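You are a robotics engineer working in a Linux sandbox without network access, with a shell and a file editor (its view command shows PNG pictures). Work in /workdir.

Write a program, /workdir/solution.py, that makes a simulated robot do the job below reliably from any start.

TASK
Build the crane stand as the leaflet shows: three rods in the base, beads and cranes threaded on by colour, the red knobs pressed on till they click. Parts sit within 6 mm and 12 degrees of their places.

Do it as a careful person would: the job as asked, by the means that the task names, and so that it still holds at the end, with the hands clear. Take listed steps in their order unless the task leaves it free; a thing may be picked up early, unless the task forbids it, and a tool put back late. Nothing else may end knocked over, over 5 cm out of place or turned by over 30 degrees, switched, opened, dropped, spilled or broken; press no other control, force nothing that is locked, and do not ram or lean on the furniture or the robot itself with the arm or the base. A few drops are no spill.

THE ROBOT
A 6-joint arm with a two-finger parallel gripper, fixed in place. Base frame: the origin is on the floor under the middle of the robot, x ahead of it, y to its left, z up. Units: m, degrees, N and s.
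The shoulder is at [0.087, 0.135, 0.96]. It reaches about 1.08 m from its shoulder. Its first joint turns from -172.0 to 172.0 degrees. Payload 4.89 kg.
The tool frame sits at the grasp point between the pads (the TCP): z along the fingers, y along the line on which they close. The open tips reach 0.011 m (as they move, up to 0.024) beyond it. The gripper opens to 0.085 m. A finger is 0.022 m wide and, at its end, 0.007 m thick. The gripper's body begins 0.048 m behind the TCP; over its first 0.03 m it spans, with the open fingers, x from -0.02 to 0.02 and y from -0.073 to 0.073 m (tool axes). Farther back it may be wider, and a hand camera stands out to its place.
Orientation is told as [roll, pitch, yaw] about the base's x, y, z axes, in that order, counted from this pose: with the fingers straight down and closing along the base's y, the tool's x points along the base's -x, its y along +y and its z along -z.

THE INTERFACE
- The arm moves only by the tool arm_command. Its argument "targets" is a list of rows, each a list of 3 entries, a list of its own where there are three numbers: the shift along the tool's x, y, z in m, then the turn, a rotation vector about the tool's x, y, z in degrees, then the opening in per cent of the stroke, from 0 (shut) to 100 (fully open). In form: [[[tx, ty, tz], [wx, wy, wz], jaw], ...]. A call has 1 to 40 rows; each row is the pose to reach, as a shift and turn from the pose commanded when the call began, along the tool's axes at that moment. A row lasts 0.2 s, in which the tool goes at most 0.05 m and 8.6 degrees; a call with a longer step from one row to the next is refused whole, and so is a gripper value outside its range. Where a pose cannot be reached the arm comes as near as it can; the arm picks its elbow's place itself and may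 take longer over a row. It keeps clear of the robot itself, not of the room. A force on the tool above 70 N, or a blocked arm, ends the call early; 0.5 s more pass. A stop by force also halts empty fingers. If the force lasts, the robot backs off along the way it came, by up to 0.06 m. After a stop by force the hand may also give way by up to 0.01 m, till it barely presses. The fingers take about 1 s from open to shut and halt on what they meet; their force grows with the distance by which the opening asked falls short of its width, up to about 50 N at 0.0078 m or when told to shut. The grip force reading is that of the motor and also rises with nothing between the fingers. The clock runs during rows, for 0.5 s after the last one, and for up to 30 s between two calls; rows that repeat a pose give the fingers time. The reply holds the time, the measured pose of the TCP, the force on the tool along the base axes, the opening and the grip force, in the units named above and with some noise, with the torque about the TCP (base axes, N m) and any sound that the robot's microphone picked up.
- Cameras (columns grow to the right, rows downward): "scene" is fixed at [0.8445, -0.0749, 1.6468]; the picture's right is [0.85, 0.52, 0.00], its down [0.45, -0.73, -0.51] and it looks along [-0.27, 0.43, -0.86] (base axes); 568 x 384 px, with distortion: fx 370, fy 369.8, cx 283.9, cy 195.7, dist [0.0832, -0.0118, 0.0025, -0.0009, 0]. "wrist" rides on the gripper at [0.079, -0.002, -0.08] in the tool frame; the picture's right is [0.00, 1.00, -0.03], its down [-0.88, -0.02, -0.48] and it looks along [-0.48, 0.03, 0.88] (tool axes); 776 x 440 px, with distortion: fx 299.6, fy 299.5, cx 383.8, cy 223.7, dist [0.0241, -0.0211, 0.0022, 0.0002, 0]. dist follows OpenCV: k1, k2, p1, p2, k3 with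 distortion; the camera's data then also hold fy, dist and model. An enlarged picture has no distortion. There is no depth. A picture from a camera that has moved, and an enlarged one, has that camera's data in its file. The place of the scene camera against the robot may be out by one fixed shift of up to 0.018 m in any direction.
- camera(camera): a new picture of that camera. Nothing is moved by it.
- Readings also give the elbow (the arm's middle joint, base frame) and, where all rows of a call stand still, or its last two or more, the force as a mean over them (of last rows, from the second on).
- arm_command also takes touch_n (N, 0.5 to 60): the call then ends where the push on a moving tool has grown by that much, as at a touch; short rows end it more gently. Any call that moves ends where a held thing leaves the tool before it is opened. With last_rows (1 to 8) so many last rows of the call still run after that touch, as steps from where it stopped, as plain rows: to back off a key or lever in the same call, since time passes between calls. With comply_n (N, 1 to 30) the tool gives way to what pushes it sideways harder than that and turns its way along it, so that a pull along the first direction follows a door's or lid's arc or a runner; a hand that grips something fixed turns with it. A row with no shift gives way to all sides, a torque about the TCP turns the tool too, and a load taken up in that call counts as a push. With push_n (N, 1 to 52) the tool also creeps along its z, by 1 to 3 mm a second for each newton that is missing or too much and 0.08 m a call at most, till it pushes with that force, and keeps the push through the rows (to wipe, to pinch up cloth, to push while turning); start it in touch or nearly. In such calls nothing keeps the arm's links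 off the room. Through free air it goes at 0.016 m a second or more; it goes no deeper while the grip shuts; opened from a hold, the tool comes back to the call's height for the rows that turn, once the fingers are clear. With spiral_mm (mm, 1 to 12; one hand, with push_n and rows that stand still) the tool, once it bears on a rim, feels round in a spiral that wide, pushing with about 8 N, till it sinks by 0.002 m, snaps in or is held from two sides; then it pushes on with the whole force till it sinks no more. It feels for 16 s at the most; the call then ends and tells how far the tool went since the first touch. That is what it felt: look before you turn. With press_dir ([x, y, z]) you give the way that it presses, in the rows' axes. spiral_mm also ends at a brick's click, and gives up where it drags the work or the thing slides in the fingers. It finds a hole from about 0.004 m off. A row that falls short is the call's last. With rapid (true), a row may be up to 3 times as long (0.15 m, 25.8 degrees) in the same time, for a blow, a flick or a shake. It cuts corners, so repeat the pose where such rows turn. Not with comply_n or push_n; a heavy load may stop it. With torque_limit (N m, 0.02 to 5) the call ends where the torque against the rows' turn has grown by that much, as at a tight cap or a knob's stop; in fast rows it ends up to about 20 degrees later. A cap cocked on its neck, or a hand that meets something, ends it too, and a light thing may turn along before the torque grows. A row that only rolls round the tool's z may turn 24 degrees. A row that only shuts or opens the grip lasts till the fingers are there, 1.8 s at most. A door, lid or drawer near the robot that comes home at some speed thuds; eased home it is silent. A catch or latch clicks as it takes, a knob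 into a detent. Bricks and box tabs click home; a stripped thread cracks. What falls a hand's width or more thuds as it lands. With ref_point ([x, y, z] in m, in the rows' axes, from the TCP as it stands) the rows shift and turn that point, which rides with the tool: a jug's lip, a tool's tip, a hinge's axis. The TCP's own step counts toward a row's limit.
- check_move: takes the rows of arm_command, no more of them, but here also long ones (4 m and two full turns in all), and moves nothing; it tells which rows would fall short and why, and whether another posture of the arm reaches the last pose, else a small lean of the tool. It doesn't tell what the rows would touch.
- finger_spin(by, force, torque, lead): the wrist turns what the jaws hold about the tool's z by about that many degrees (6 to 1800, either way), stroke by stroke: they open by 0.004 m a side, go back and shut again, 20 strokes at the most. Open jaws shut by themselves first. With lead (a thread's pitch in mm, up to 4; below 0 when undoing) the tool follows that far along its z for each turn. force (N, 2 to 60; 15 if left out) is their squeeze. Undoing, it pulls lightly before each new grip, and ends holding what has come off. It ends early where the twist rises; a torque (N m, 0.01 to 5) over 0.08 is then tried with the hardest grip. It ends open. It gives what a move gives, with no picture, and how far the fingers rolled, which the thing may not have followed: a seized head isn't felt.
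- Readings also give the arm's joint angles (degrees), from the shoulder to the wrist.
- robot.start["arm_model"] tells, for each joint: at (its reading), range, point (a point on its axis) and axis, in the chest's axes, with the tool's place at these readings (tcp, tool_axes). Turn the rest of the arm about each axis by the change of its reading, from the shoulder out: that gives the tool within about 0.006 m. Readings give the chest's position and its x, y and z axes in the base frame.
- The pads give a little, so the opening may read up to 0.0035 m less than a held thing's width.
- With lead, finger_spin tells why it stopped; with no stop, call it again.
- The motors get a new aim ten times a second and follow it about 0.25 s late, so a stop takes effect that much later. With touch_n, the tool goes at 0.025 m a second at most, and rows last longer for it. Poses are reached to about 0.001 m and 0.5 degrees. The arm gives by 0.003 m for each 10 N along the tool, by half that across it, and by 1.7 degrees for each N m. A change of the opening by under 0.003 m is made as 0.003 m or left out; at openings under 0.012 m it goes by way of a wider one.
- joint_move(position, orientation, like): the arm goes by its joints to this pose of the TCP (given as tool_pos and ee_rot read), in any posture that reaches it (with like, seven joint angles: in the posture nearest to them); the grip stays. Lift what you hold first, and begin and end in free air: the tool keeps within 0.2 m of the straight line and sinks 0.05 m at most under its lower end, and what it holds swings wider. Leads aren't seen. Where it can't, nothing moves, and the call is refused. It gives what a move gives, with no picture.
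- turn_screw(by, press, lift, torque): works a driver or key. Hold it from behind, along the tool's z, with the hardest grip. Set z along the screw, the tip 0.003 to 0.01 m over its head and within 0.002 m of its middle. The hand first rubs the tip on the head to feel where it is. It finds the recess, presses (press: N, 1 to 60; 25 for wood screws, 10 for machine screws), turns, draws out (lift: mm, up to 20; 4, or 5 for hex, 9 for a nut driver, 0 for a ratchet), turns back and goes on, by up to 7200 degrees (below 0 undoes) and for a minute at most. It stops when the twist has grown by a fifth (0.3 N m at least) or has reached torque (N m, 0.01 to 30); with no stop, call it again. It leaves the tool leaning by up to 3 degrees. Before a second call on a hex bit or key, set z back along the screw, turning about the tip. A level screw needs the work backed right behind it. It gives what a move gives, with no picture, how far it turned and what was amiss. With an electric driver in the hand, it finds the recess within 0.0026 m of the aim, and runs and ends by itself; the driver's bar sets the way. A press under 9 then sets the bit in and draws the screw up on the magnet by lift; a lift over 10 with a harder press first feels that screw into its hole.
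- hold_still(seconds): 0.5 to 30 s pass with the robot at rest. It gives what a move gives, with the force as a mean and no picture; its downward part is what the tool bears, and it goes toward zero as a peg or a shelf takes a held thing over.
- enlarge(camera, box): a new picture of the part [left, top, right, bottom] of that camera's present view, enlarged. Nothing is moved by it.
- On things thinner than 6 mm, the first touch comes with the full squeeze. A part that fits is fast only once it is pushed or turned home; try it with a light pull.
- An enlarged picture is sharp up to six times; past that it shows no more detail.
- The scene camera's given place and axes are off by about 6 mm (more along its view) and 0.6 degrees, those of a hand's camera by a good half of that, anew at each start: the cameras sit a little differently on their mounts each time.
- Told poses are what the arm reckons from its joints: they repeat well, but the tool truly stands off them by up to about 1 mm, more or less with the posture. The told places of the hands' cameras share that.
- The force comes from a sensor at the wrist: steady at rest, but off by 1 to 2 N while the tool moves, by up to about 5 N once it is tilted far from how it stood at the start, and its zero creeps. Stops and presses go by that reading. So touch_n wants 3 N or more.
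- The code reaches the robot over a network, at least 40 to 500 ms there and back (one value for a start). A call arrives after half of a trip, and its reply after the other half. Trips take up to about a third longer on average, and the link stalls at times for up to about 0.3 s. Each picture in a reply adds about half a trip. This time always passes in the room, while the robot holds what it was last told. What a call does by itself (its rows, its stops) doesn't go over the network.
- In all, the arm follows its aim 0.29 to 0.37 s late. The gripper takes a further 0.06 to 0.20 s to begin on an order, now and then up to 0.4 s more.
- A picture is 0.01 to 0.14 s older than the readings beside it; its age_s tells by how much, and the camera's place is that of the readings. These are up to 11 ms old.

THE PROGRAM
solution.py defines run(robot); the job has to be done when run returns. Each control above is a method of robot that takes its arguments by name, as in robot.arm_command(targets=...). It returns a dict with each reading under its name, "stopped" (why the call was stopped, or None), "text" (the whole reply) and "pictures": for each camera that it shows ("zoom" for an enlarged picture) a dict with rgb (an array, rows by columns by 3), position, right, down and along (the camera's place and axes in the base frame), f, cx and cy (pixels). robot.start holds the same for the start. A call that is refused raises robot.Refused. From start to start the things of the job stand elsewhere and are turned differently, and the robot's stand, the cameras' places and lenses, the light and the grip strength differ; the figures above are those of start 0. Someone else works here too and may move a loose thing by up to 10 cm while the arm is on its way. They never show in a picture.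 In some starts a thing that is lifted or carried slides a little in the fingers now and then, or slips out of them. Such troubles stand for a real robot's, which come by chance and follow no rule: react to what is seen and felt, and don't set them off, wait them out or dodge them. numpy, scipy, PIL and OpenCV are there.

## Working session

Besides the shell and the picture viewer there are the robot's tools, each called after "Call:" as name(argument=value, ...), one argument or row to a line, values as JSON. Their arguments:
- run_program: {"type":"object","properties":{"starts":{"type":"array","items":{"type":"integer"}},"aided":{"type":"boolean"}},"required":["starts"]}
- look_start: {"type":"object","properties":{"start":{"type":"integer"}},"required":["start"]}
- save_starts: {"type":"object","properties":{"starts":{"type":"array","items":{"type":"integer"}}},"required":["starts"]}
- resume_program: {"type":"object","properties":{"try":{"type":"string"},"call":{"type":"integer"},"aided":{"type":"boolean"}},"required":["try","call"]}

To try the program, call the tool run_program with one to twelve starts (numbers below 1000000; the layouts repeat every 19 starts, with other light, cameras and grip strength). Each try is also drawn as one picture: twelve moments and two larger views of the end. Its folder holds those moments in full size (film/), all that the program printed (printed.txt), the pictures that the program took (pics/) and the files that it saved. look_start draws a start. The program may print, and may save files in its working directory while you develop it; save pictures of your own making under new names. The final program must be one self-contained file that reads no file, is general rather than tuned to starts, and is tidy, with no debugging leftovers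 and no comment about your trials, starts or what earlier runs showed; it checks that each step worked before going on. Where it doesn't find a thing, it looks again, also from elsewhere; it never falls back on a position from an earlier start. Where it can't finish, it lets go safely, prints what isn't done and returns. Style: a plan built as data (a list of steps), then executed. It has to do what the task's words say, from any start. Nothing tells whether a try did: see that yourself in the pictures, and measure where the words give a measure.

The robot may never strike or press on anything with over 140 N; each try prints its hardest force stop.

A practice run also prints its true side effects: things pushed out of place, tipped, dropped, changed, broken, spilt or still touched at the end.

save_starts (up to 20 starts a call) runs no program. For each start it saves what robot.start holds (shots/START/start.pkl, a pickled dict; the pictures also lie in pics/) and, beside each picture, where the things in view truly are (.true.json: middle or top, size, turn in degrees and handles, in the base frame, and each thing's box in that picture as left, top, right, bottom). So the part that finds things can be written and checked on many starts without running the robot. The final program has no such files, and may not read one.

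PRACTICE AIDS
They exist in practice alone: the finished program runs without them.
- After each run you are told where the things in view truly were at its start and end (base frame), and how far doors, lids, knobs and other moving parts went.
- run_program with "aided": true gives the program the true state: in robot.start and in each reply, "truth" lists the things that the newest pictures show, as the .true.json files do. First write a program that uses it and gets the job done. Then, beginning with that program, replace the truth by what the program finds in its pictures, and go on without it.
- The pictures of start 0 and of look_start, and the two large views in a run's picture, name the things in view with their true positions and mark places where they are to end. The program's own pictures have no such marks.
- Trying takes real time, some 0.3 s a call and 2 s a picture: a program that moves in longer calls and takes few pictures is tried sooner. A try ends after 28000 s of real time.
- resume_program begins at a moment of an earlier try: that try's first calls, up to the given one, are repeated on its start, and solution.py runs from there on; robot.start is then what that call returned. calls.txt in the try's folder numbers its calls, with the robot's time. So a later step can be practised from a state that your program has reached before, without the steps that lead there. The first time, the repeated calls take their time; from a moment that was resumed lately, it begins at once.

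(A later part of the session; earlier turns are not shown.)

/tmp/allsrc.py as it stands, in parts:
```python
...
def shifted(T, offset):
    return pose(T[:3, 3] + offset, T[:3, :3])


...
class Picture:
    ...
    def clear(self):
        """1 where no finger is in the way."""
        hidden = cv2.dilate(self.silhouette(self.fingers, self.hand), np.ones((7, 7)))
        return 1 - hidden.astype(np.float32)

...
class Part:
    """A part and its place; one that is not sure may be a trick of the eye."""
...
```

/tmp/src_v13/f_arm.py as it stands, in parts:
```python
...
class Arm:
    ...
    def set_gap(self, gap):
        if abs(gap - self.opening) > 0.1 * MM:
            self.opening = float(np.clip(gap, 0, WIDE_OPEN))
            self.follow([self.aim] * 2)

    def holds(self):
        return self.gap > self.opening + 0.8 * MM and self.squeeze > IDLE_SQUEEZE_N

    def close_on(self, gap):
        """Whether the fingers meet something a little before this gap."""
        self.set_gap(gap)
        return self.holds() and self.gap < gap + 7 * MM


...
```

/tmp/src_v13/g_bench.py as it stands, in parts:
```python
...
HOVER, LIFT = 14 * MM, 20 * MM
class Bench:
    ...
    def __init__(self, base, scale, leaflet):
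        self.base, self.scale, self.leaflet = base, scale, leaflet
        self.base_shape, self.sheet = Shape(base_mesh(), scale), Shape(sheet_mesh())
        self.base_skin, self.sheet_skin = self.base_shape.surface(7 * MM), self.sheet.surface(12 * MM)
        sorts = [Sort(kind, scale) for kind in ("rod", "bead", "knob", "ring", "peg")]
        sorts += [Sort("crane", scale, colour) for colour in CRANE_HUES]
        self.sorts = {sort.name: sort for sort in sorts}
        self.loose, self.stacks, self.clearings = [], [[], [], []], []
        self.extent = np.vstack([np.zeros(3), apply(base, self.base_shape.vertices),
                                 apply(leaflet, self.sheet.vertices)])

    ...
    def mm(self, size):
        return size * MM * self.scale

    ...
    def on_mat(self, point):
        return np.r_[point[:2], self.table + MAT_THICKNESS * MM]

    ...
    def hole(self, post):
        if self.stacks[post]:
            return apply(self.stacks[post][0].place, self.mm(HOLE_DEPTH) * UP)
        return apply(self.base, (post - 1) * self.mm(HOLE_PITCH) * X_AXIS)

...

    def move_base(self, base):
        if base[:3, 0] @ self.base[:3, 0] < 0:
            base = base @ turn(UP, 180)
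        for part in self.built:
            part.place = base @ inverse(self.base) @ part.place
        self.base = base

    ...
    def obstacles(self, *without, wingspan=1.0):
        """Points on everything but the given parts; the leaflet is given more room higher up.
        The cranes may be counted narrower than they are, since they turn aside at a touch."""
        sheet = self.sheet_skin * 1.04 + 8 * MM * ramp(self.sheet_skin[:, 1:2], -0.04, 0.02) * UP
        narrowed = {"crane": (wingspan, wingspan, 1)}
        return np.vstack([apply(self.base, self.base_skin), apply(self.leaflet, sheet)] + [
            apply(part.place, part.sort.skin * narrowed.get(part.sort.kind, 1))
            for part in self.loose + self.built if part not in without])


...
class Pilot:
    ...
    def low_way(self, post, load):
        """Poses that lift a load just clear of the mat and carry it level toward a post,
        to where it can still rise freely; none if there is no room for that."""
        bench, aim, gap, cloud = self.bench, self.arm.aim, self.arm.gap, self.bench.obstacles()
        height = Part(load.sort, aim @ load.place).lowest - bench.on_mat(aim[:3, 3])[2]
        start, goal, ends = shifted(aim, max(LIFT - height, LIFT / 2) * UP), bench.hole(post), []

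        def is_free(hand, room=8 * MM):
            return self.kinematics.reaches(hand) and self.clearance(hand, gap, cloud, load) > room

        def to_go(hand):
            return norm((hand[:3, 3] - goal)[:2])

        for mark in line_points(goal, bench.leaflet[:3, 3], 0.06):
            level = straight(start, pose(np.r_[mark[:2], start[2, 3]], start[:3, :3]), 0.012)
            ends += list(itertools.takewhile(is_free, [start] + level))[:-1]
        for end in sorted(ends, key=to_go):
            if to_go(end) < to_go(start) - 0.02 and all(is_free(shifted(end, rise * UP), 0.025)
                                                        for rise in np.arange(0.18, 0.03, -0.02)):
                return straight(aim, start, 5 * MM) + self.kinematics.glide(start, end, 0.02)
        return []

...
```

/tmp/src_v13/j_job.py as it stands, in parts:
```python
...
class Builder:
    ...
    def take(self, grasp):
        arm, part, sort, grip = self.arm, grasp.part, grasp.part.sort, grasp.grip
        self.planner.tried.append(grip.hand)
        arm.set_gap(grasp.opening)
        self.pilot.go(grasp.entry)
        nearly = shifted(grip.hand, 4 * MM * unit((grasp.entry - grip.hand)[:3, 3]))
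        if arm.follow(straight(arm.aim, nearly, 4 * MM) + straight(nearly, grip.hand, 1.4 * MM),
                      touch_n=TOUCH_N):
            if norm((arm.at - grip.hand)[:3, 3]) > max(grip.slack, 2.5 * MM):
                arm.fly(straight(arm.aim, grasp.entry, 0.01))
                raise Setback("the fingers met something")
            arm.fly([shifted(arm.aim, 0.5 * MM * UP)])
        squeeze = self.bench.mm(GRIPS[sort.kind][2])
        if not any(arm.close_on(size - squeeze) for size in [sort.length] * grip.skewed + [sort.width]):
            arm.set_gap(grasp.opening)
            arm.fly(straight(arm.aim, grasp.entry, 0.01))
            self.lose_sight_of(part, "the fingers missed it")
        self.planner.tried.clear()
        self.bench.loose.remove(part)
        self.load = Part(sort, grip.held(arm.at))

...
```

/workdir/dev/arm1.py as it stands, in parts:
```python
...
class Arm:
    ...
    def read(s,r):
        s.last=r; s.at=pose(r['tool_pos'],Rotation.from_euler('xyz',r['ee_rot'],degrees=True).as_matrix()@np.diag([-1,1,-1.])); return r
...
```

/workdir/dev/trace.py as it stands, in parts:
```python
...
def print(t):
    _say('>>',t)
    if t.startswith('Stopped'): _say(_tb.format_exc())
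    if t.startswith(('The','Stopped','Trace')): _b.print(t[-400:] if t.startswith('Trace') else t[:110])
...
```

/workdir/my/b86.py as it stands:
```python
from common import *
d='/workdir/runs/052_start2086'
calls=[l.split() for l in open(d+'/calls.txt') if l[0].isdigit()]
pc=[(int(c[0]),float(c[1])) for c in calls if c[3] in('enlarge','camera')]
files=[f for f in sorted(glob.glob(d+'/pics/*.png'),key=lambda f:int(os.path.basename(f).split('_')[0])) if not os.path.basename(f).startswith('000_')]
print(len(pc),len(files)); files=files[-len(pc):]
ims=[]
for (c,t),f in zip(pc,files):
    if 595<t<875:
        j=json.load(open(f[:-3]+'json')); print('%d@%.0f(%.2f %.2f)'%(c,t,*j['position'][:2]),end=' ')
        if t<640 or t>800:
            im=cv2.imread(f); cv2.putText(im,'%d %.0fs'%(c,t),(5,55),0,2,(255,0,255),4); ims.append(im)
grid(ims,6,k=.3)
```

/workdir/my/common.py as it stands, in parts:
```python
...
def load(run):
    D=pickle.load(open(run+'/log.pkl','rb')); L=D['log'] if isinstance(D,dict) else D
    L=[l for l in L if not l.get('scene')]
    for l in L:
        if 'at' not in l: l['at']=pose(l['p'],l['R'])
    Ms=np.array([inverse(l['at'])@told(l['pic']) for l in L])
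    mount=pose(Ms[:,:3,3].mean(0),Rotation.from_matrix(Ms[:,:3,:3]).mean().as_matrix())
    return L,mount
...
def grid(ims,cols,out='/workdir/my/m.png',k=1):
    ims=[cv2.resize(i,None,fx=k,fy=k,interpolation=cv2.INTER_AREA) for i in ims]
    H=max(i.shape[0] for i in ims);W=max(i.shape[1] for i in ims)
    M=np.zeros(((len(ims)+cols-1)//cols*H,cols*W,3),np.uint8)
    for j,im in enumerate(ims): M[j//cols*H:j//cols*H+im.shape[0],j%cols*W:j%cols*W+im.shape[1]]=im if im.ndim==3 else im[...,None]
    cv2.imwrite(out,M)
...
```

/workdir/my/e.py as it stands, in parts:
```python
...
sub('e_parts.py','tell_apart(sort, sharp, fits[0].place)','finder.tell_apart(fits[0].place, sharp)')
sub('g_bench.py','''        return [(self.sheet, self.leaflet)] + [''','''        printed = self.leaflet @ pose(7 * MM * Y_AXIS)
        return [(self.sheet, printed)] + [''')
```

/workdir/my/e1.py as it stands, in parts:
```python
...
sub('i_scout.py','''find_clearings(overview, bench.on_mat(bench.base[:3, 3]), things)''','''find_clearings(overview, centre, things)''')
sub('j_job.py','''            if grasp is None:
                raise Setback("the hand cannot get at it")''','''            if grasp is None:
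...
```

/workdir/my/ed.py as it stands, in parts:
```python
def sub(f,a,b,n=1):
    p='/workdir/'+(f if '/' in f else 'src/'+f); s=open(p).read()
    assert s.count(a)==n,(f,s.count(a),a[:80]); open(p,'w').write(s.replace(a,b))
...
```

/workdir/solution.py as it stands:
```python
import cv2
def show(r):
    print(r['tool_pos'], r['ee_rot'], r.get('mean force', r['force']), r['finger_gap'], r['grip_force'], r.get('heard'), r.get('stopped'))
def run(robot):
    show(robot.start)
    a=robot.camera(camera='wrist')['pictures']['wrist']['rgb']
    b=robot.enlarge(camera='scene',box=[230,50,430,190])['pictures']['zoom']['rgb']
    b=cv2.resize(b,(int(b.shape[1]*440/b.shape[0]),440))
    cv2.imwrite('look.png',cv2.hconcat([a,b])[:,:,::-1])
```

View /workdir/runs/053_start2086/look.png

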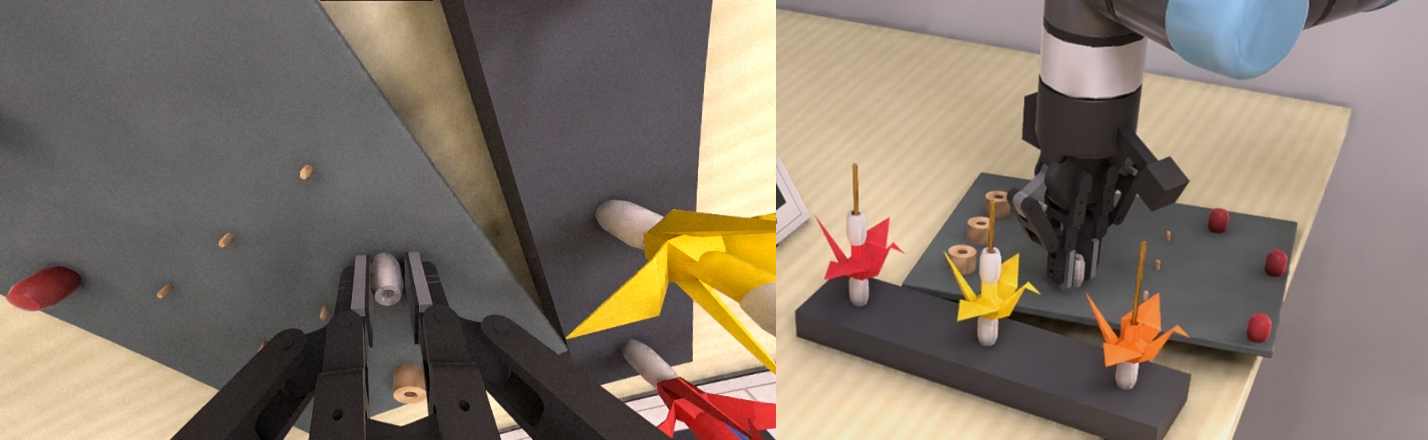

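```bash
cd /workdir/my && cat >> b86.py <<'E'
grid([cv2.imread(f) for (c,t),f in zip(pc,files) if c in (278,280,282,285,287)],3,k=.66)
E
python b86.py >/dev/null; sed -n 1,60p ../src/b_shapes.py
```

```text
# ---------------------------------------------------------------- shapes
# Sizes are in mm at scale 1; the kit's true scale is measured on the base.

BASE_SIZE = (300.0, 70.3, 26.6)
HOLE_PITCH, HOLE_DEPTH = 111.8, 19.0
LENGTH = {"rod": 140.0, "bead": 24.7, "crane": 30.0, "knob": 18.6, "ring": 15.0, "peg": 8.0}
GRIP_WIDTH = {"rod": 3.6, "bead": 15.0, "crane": 10.7, "knob": 17.0, "ring": 24.0, "peg": 4.0}
FOOT_LENGTH, KNOB_SET_DEPTH, MAT_THICKNESS = 19.0, 6.4, 7.5
PROFILES = {
    "rod": [(0, 0), (3.0, 0), (3.8, 1), (3.8, FOOT_LENGTH), (1.8, FOOT_LENGTH),
            (1.8, 138.2), (0.9, 140), (0, 140)],
    "bead": [(2.4, 0.9), (3.3, 0), (6, 0), (7.5, 6.2), (7.5, 18.5), (6, 24.7),
             (3.3, 24.7), (2.4, 23.8), (2.4, 0.9)],
    "knob": [(0, 0), (6.2, 0), (8.45, 4.5), (8.45, 14.1), (6.2, 18.6), (0, 18.6)],
    "ring": [(4.2, 0), (12, 0), (12, 15), (5, 15), (4.2, 14), (4.2, 0)],
    "peg": [(0, 0), (2, 0), (2, 7.4), (1.4, 8), (0, 8)],
}
CRANE_HUES = {"red": 1.0, "orange": 29.0, "yellow": 55.0, "green": 119.0,
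              "blue": 220.0, "purple": 271.0}
BRASS_HUE = 42.0
# On the leaflet: the sheet's corners, and the lower, the upper and the top-view cranes.
SHEET = ((-310, -46), (113, 258))
DRAWN_CRANES = np.array([(-235, 15), (-199, 5), (-162, -4), (-235, 32), (-199, 23), (-162, 13),
                         (-68, 14), (0, 14), (68, 14)])


class Shape:
    """A triangle mesh that tells which of its edges a camera sees."""

    def __init__(self, triangles_mm, scale=1.0):
        corners = np.round(np.asarray(triangles_mm, float), 4)
        area = norm(np.cross(corners[:, 1] - corners[:, 0], corners[:, 2] - corners[:, 0]))
        self.triangles = corners[area > 1e-6] * MM * scale
        self.vertices, index = np.unique(self.triangles.reshape(-1, 3), axis=0,
                                         return_inverse=True)
        flanks = {}
        for a, b, c in index.reshape(-1, 3).tolist():
            for i, j, k in ((a, b, c), (b, c, a), (c, a, b)):
                flanks.setdefault((min(i, j), max(i, j)), []).append(k)
        self.edges = self.vertices[[[i, j, k[0], k[-1]] for (i, j), k in flanks.items()]]
        a, b, c, d = self.edges.transpose(1, 0, 2)
        self.sharp = angle_between(np.cross(b - a, c - a), np.cross(d - a, b - a)) > 35

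    def hides(self, eye, points, slack=0.4 * MM):
        """Which of the points lie behind the mesh as seen from the eye."""
        a, b, c = (self.triangles - eye).transpose(1, 0, 2)
        volume = np.sum(np.cross(a, b) * c, 1)
        rays = unit(points - eye)
        u, v, w = (rays @ (np.cross(p, q).T * np.sign(volume))
                   for p, q in ((a, b), (b, c), (c, a)))
        behind = (u + v + w) * (norm(points - eye) - slack)[:, None] > np.abs(volume)
        return ((u >= 0) & (v >= 0) & (w >= 0) & behind).any(1)

    def outline(self, eye, count):
        """Points on the visible edges, the directions across them (into the
        shape), and whether each lies on the rim against the background."""
        a, b, c, d = (self.edges - eye).transpose(1, 0, 2)
        across = unit(np.cross(a, b))
        across *= np.where(np.sum(across * c, 1) < 0, -1, 1)[:, None]
        contour = np.sum(across * d, 1) > 0
```

View /workdir/my/m.png

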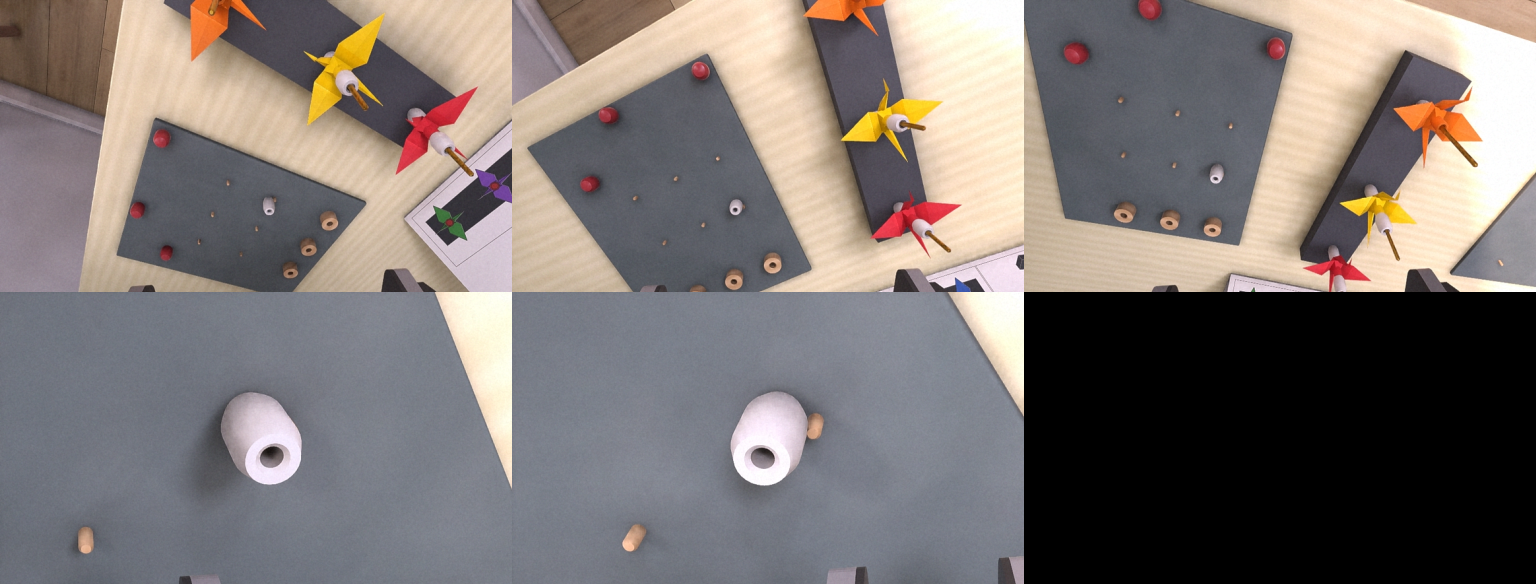

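```bash
cd /workdir/my && cat > gw.py <<'E'
from common import *
import re,collections
G=collections.defaultdict(list); W=collections.defaultdict(list); N=[]
for d in sorted(sum([glob.glob('/workdir/runs/%s_*'%k) for k in ('029','030','031','032','033','034','035','036','037','038','039','040','041','042','043','044','045','051')],[])):
    if not os.path.exists(d+'/calls.pkl'): continue
    st,L=pickle.load(open(d+'/calls.pkl','rb')); T=open(d+'/trace.txt').read()
    for n,k,e in L:
        if 'mean force' in e and abs(e['force'][2])<2: N.append(e['force'][2]-e['mean force'][2])
    for m in re.finditer(r'take cost \S+ tilt (\S+) skew (\d).*\n(?:.*!.*\n)*\[(\d+) \d+s\]\s+taken gap (\S+) width (\S+)',T):
        w=float(m[5]); kind='rod' if w<5 else 'crane' if w<12.5 else 'bead' if w<16.1 else 'knob'; c=int(m[3])
        key=(kind,'skew' if m[2]=='1' else 'tilt' if abs(float(m[1]))>12 else 'top')
        G[key].append(float(m[4])-w)
        j=max(i for i in range(c-6,c) if 'touch_n' in L[i][1])-1
        if c<len(L) and 'force' in L[c][2] and 'force' in L[j][2] and not L[c][2].get('stopped'): W[key].append(L[c][2]['force'][2]-L[j][2]['force'][2])
for k in sorted(G): print(k,len(G[k]),'gap',np.percentile(G[k],[0,50,99]),np.sort(G[k])[-3:],'dF',np.percentile(W[k] or [0],[0,1,50,100]),'sd %.2f'%np.std(W[k]))
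print(np.std(N))
E
python gw.py
```

```text
('bead', 'tilt') 13 gap [-1.04 -0.93  0.04] [-0.57  0.04  0.04] dF [-1.2  -1.15 -0.5  -0.1 ] sd 0.28
('bead', 'top') 416 gap [-1.23 -0.17  0.47] [0.51 0.58 2.87] dF [-2.7 -1.2 -0.1  1.5] sd 0.44
('crane', 'tilt') 31 gap [-0.16  0.34  0.69] [0.69 0.69 0.69] dF [-1.2  -1.17 -0.3   0.5 ] sd 0.39
('crane', 'top') 394 gap [-0.35  0.3   0.69] [0.69 0.69 0.85] dF [-1.5  -1.31 -0.3   1.2 ] sd 0.46
('knob', 'tilt') 13 gap [-0.32 -0.11  0.08] [-0.08  0.04  0.08] dF [-1.9  -1.82 -0.3   0.7 ] sd 0.73
('knob', 'top') 225 gap [-0.57 -0.13  0.32] [0.33 0.35 0.35] dF [-1.7  -1.48 -0.2   1.4 ] sd 0.43
('rod', 'tilt') 51 gap [-0.19  0.06  0.46] [0.46 0.46 0.46] dF [-5.4  -3.48 -0.4   0.6 ] sd 0.87
('rod', 'top') 170 gap [-0.26  0.08  0.43] [0.43 0.43 0.54] dF [-1.8  -1.53 -0.5   1.  ] sd 0.47
0.18696034849417043
```

```bash
cd /workdir && grep -l -E "taken gap 1[78]\.[0-9]+ width 1[45]\." runs/*/trace.txt | while read f; do echo $f; grep -B3 -A3 -E "taken gap 1[78]\.[0-9]+ width 1[45]\." $f | cut -c1-130; done | tail -24; cd my && cat > e4.py <<'E'
from ed import *
sub('g_bench.py','''        self.loose, self.stacks, self.clearings = [], [[], [], []], []''','''        self.loose, self.stacks, self.bared_pegs, self.clearings = [], [[], [], []], [], []''')
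sub('g_bench.py','''for part in self.loose + self.built if part not in without])''','''for part in self.loose + self.built + self.bared_pegs if part not in without])''')
sub('g_bench.py','''    def move_base(self, base):''','''    def note_taken(self, part):
        """A bead or a crane that stood upright may leave a peg behind."""
        self.loose.remove(part)
        if part.upright and part.sort.kind in ("bead", "crane"):
            self.bared_pegs.append(Part(self.sorts["peg"], part.place))

    def move_base(self, base):''')
sub('g_bench.py','''        height = Part(load.sort, aim @ load.place).lowest - bench.on_mat(aim[:3, 3])[2]
        start, goal, ends = shifted(aim, max(LIFT - height, LIFT / 2) * UP), bench.hole(post), []
''','''        part, goal, ends = Part(load.sort, aim @ load.place), bench.hole(post), []
        height = part.lowest - bench.on_mat(part.middle)[2]
        start = shifted(aim, max(LIFT - height, LIFT if part.upright else LIFT / 2) * UP)
''')
sub('f_arm.py','''    def close_on(self, gap):
        """Whether the fingers meet something a little before this gap."""
        self.set_gap(gap)
        return self.holds() and self.gap < gap + 7 * MM
''','''    def close_on(self, size, squeeze, leeway):
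        """Whether the fingers meet something of this size, and nothing else along with it."""
        self.set_gap(size - squeeze)
        return self.holds() and self.gap < size + leeway
''')
sub('j_job.py','''        squeeze = self.bench.mm(GRIPS[sort.kind][2])
        if not any(arm.close_on(size - squeeze) for size in [sort.length] * grip.skewed + [sort.width]):
''','''        squeeze = self.bench.mm(GRIPS[sort.kind][2])
        sizes, leeway = ((sort.length, sort.width), 4 * MM) if grip.skewed else ((sort.width,), 1.7 * MM)
        if not any(arm.close_on(size, squeeze, leeway) for size in sizes):
''')
sub('j_job.py','"the fingers missed it"','"the fingers did not close on it alone"')
sub('j_job.py','''        self.planner.tried.clear()
        self.bench.loose.remove(part)
''','''        self.planner.tried.clear()
        self.bench.note_taken(part)
''')
E
python e4.py; cd ..; awk 'length>108' src/*.py; grep -h "taken gap" runs/0[12]*/trace.txt | awk '{d=$5-$7; if(d>1.2) printf "%s/%s ", $5,$7}'; ./build.sh
```

```text
runs/040_start2047/trace.txt
[93 54s] STEP put the bead (left)
[98 56s]   measure bead score 0.82/0.82 at [863.58 159.08 755.1 ] lean 0.0 yaw -0.0 moved [-0.52  0.27 -0.02]
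[98 56s]   take cost 0 tilt 0 skew 0 open 24.8  in [ 0.  0. 34.] q [  2.  57.  59. 116.  90.   2.]
[101 56s]   taken gap 17.70 width 14.83
[101 56s]   low way 7 [-21.46  28.27  20.49] grip 38.0
[106 57s]     shape score 0.88/0.86 at [627.33 469.93 895.7 ] lean 0.1 yaw -73.1 moved [-0.18 -0.15  2.09]
[107 57s]   load kept bead 0.60 [ 0.1  -0.02  0.08] [ 0.01  0.01 -0.  ]
27.60/15.74 25.70/15.55 25.20/15.43 25.30/15.37 25.30/15.37 2698 solution.py
```

```bash
cd /workdir && ls && cat build.sh && diff -ru /tmp/src_v13 src | head -150
```

```text
build.sh
dev
drop.sh
my
pics
runs
shots
solution.py
src
start0
sum.sh
sum2.sh
tr.sh
#!/bin/bash
# build.sh [final]
cd /workdir
cat src/*.py > solution.py
[ "$1" = final ] || cat dev/trace.py >> solution.py
python -m pyflakes solution.py 2>/dev/null | grep -v "redefinition of unused '_'"; python -c "import ast;ast.parse(open('/workdir/solution.py').read())"; wc -l solution.py
diff -ru /tmp/src_v13/f_arm.py src/f_arm.py
--- /tmp/src_v13/f_arm.py	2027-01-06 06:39:55.724106236 +0000
+++ src/f_arm.py	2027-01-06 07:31:15.598303281 +0000
@@ -135,10 +135,10 @@
     def holds(self):
         return self.gap > self.opening + 0.8 * MM and self.squeeze > IDLE_SQUEEZE_N
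 
-    def close_on(self, gap):
-        """Whether the fingers meet something a little before this gap."""
-        self.set_gap(gap)
-        return self.holds() and self.gap < gap + 7 * MM
+    def close_on(self, size, squeeze, leeway):
+        """Whether the fingers meet something of this size, and nothing else along with it."""
+        self.set_gap(size - squeeze)
+        return self.holds() and self.gap < size + leeway
 
 
 class Eye:
diff -ru /tmp/src_v13/g_bench.py src/g_bench.py
--- /tmp/src_v13/g_bench.py	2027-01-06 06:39:55.724475356 +0000
+++ src/g_bench.py	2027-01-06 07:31:15.597712011 +0000
@@ -13,7 +13,7 @@
         sorts = [Sort(kind, scale) for kind in ("rod", "bead", "knob", "ring", "peg")]
         sorts += [Sort("crane", scale, colour) for colour in CRANE_HUES]
         self.sorts = {sort.name: sort for sort in sorts}
-        self.loose, self.stacks, self.clearings = [], [[], [], []], []
+        self.loose, self.stacks, self.bared_pegs, self.clearings = [], [[], [], []], [], []
         self.extent = np.vstack([np.zeros(3), apply(base, self.base_shape.vertices),
                                  apply(leaflet, self.sheet.vertices)])
 
@@ -72,6 +72,12 @@
         rise = self.mm(FOOT_LENGTH - HOLE_DEPTH) + sum(p.sort.length for p in self.stacks[post][1:])
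         return hole + (entry - hole) * rise / (entry - hole)[2]
 
+    def note_taken(self, part):
+        """A bead or a crane that stood upright may leave a peg behind."""
+        self.loose.remove(part)
+        if part.upright and part.sort.kind in ("bead", "crane"):
+            self.bared_pegs.append(Part(self.sorts["peg"], part.place))
+
     def move_base(self, base):
         if base[:3, 0] @ self.base[:3, 0] < 0:
             base = base @ turn(UP, 180)
@@ -95,7 +101,7 @@
         narrowed = {"crane": (wingspan, wingspan, 1)}
         return np.vstack([apply(self.base, self.base_skin), apply(self.leaflet, sheet)] + [
             apply(part.place, part.sort.skin * narrowed.get(part.sort.kind, 1))
-            for part in self.loose + self.built if part not in without])
+            for part in self.loose + self.built + self.bared_pegs if part not in without])
 
 
 def box_room(frame, boxes, cloud):
@@ -188,8 +194,9 @@
         """Poses that lift a load just clear of the mat and carry it level toward a post,
         to where it can still rise freely; none if there is no room for that."""
         bench, aim, gap, cloud = self.bench, self.arm.aim, self.arm.gap, self.bench.obstacles()
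-        height = Part(load.sort, aim @ load.place).lowest - bench.on_mat(aim[:3, 3])[2]
-        start, goal, ends = shifted(aim, max(LIFT - height, LIFT / 2) * UP), bench.hole(post), []
+        part, goal, ends = Part(load.sort, aim @ load.place), bench.hole(post), []
+        height = part.lowest - bench.on_mat(part.middle)[2]
+        start = shifted(aim, max(LIFT - height, LIFT if part.upright else LIFT / 2) * UP)
 
         def is_free(hand, room=8 * MM):
             return self.kinematics.reaches(hand) and self.clearance(hand, gap, cloud, load) > room
diff -ru /tmp/src_v13/j_job.py src/j_job.py
--- /tmp/src_v13/j_job.py	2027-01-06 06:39:55.725542466 +0000
+++ src/j_job.py	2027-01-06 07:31:15.599722901 +0000
@@ -181,12 +181,13 @@
                 raise Setback("the fingers met something")
             arm.fly([shifted(arm.aim, 0.5 * MM * UP)])
         squeeze = self.bench.mm(GRIPS[sort.kind][2])
-        if not any(arm.close_on(size - squeeze) for size in [sort.length] * grip.skewed + [sort.width]):
+        sizes, leeway = ((sort.length, sort.width), 4 * MM) if grip.skewed else ((sort.width,), 1.7 * MM)
+        if not any(arm.close_on(size, squeeze, leeway) for size in sizes):
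             arm.set_gap(grasp.opening)
             arm.fly(straight(arm.aim, grasp.entry, 0.01))
-            self.lose_sight_of(part, "the fingers missed it")
+            self.lose_sight_of(part, "the fingers did not close on it alone")
         self.planner.tried.clear()
-        self.bench.loose.remove(part)
+        self.bench.note_taken(part)
         self.load = Part(sort, grip.held(arm.at))
 
     def lift(self, grasp, post):
```

```bash
cd /workdir && sed -n 1,145p src/f_arm.py
```

```text
# ---------------------------------------------------------------- the arm and its camera

WIDE_OPEN = 0.085
ROWS_PER_CALL = 40
IDLE_SQUEEZE_N = 0.7


class Kinematics:
    """The arm's joints for given poses of the hand, with the elbow up."""

    def __init__(self, start):
        model, chest = start["arm_model"], np.array(start["chest position"])
        points, axes = np.array(model["point"]) + chest, np.array(model["axis"])
        across = unit(axes[1])
        wrist = points[5] + axes[5] * ((points[6] - points[5]) @ axes[5])
        self.hub = points[0]
        self.upper, self.fore, self.link = (
            norm(np.cross(b - a, across))
            for a, b in ((points[1], points[3]), (points[3], points[4]), (points[4], wrist)))
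        self.side = (wrist - self.hub) @ across
        self.hand = norm(np.array(model["tcp"]) + chest - wrist)
        self.limits = np.delete(model["range"], 2, 0) + (5, -5)
        self.limits[2] = (18, 150)
        self.limits[3] = (0, 235)
        self.limits[4] = (25, 155)

    def solve(self, hands):
        """The joint angles, and points along the wrist and the forearm."""
        hands = np.reshape(hands, (-1, 4, 4))
        x, z = hands[:, :3, 0], hands[:, :3, 2]
        wrist = hands[:, :3, 3] - self.hand * z
        arm = wrist - self.hub
        q1 = bearing(arm) - np.degrees(np.arcsin(np.clip(self.side / norm(arm[:, :2]), -1, 1)))
        out, across = heading(q1), heading(q1 + 90)
        link = unit(np.cross(z, across))
        knuckle = wrist - self.link * link
        r, h = np.sum((knuckle - self.hub) * out, 1), knuckle[:, 2] - self.hub[2]
        bend = np.arccos(np.clip((r * r + h * h - self.upper ** 2 - self.fore ** 2)
                                 / (2 * self.upper * self.fore), -1, 1))
        lean = np.arctan2(r, h) - np.arctan2(self.fore * np.sin(bend),
                                             self.upper + self.fore * np.cos(bend))
        q4 = np.degrees(lean + bend + np.arctan2(link[:, 2], np.sum(link * out, 1)))
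        q6 = np.degrees(np.arctan2(np.sum(np.cross(x, link) * z, 1), -np.sum(link * x, 1)))
        joints = np.stack([q1, np.degrees(lean), np.degrees(bend), q4, angle_between(across, z), q6], 1)
        elbow = self.hub + self.upper * (np.sin(lean)[:, None] * out + np.cos(lean)[:, None] * UP)
        forearm = np.linspace(knuckle - self.side * across, elbow, 6)
        return joints, np.stack([wrist + 0.06 * z, wrist, knuckle, *forearm[:4]], 1)

    def reaches(self, hands):
        """Whether the arm can go through these poses, one after the other."""
        joints = self.solve(hands)[0]
        return bool(((joints > self.limits[:, 0]) & (joints < self.limits[:, 1])).all()
                    and (np.abs(np.diff(joints, axis=0)) < 70).all())

    def glide(self, a, b, step):
        """Poses from a to b that ease in and out and keep the wrist off its stop."""
        joints = self.solve([a, b])[0]
        spin = np.diff(joints[:, 0] - joints[:, 5])[0]
        level = [swing(T[:3, 2], -UP) @ T[:3, 1] for T in (a, b)]
        spin += wrap(bearing(level[1]) - bearing(level[0]) - spin)
        rest = turn_vector((turn(UP, spin) @ a)[:3, :3].T @ b[:3, :3])
        way = b[:3, 3] - a[:3, 3]
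        count = int(np.ceil(max(norm(way) / step, (abs(spin) + norm(rest)) / 5.6, 1)))
        shares = np.arange(1, count + 1) / count
        return [pose(a[:3, 3] + way * t, (turn(UP, spin * t) @ a @ turn(rest, norm(rest) * t))[:3, :3])
                for t in shares ** 2 * (3 - 2 * shares)]


def straight(a, b, step):
    """Evenly spaced poses from a (left out) to b."""
    rest, way = turn_vector(a[:3, :3].T @ b[:3, :3]), b[:3, 3] - a[:3, 3]
    count = int(np.ceil(max(norm(way) / step, norm(rest) / 4, 1)))
    return [shifted(a @ turn(rest, norm(rest) * t), way * t) for t in np.arange(1, count + 1) / count]


class Arm:
    """Moves the hand along poses in the base frame and keeps the newest readings."""

    def __init__(self, robot):
        self.robot, self.kinematics = robot, Kinematics(robot.start)
        self.at = self.gap = self.squeeze = self.force = None
        self.clicks = 0
        self.note(robot.start)
        self.aim, self.opening = self.at, WIDE_OPEN

    def note(self, reply):
        axes = Rotation.from_euler("xyz", reply["ee_rot"], degrees=True).as_matrix()
        self.at = pose(reply["tool_pos"], axes @ np.diag([-1.0, 1.0, -1.0]))
        self.gap, self.squeeze = reply["finger_gap"], reply["grip_force"]
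        self.force = np.array(reply.get("mean force", reply["force"]), float)
        self.listen(reply)

    def listen(self, reply):
        self.clicks += any(word in str(reply.get("heard")) for word in ("snap", "click"))
        return reply

    def follow(self, poses, **options):
        """Goes through the poses; True if something stopped the hand on the way.
        A grip that only wavers also ends a call, so the fingers tell whether the part is gone."""
        for _ in range(len(poses) + 3):
            chunk = poses[:ROWS_PER_CALL]
            if not chunk:
                return False
            rows = [[step[:3, 3].tolist(), turn_vector(step[:3, :3]).tolist(),
                     float(100 * self.opening / WIDE_OPEN)] for step in inverse(self.aim) @ chunk]
            reply = self.robot.arm_command(targets=rows, **options)
            self.note(reply)
            stopped = reply["stopped"]
            self.aim = self.at if stopped else chunk[-1]
            if stopped and "left the tool" not in stopped:
                break
            if stopped and not self.holds():
                raise Slipped("it slipped out of the fingers")
            nearest = np.abs(chunk - self.at).sum((1, 2)).argmin()
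            poses = poses[nearest if stopped else len(chunk):]
        return True

    def fly(self, poses):
        """Goes through free air, where the readings also tell what pose is commanded."""
        if self.follow(poses):
            raise Setback("the hand was stopped on its way")
        shift = self.at[:3, 3] - self.aim[:3, 3]
        twist = turn_vector(self.aim[:3, :3].T @ self.at[:3, :3])
        trust = 1.0 if norm(shift) > 1.5 * MM or norm(twist) > 0.8 else 0.2
        self.aim = shifted(self.aim @ turn(twist, trust * norm(twist)), trust * shift)

    def back_off(self):
        self.follow(straight(self.aim, self.aim @ pose(-0.05 * UP), 0.01))

    def set_gap(self, gap):
        if abs(gap - self.opening) > 0.1 * MM:
            self.opening = float(np.clip(gap, 0, WIDE_OPEN))
            self.follow([self.aim] * 2)

    def holds(self):
        return self.gap > self.opening + 0.8 * MM and self.squeeze > IDLE_SQUEEZE_N

    def close_on(self, size, squeeze, leeway):
        """Whether the fingers meet something of this size, and nothing else along with it."""
        self.set_gap(size - squeeze)
        return self.holds() and self.gap < size + leeway


class Eye:
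    """The wrist camera. Its true place on the hand is found from the look of the pads."""
```

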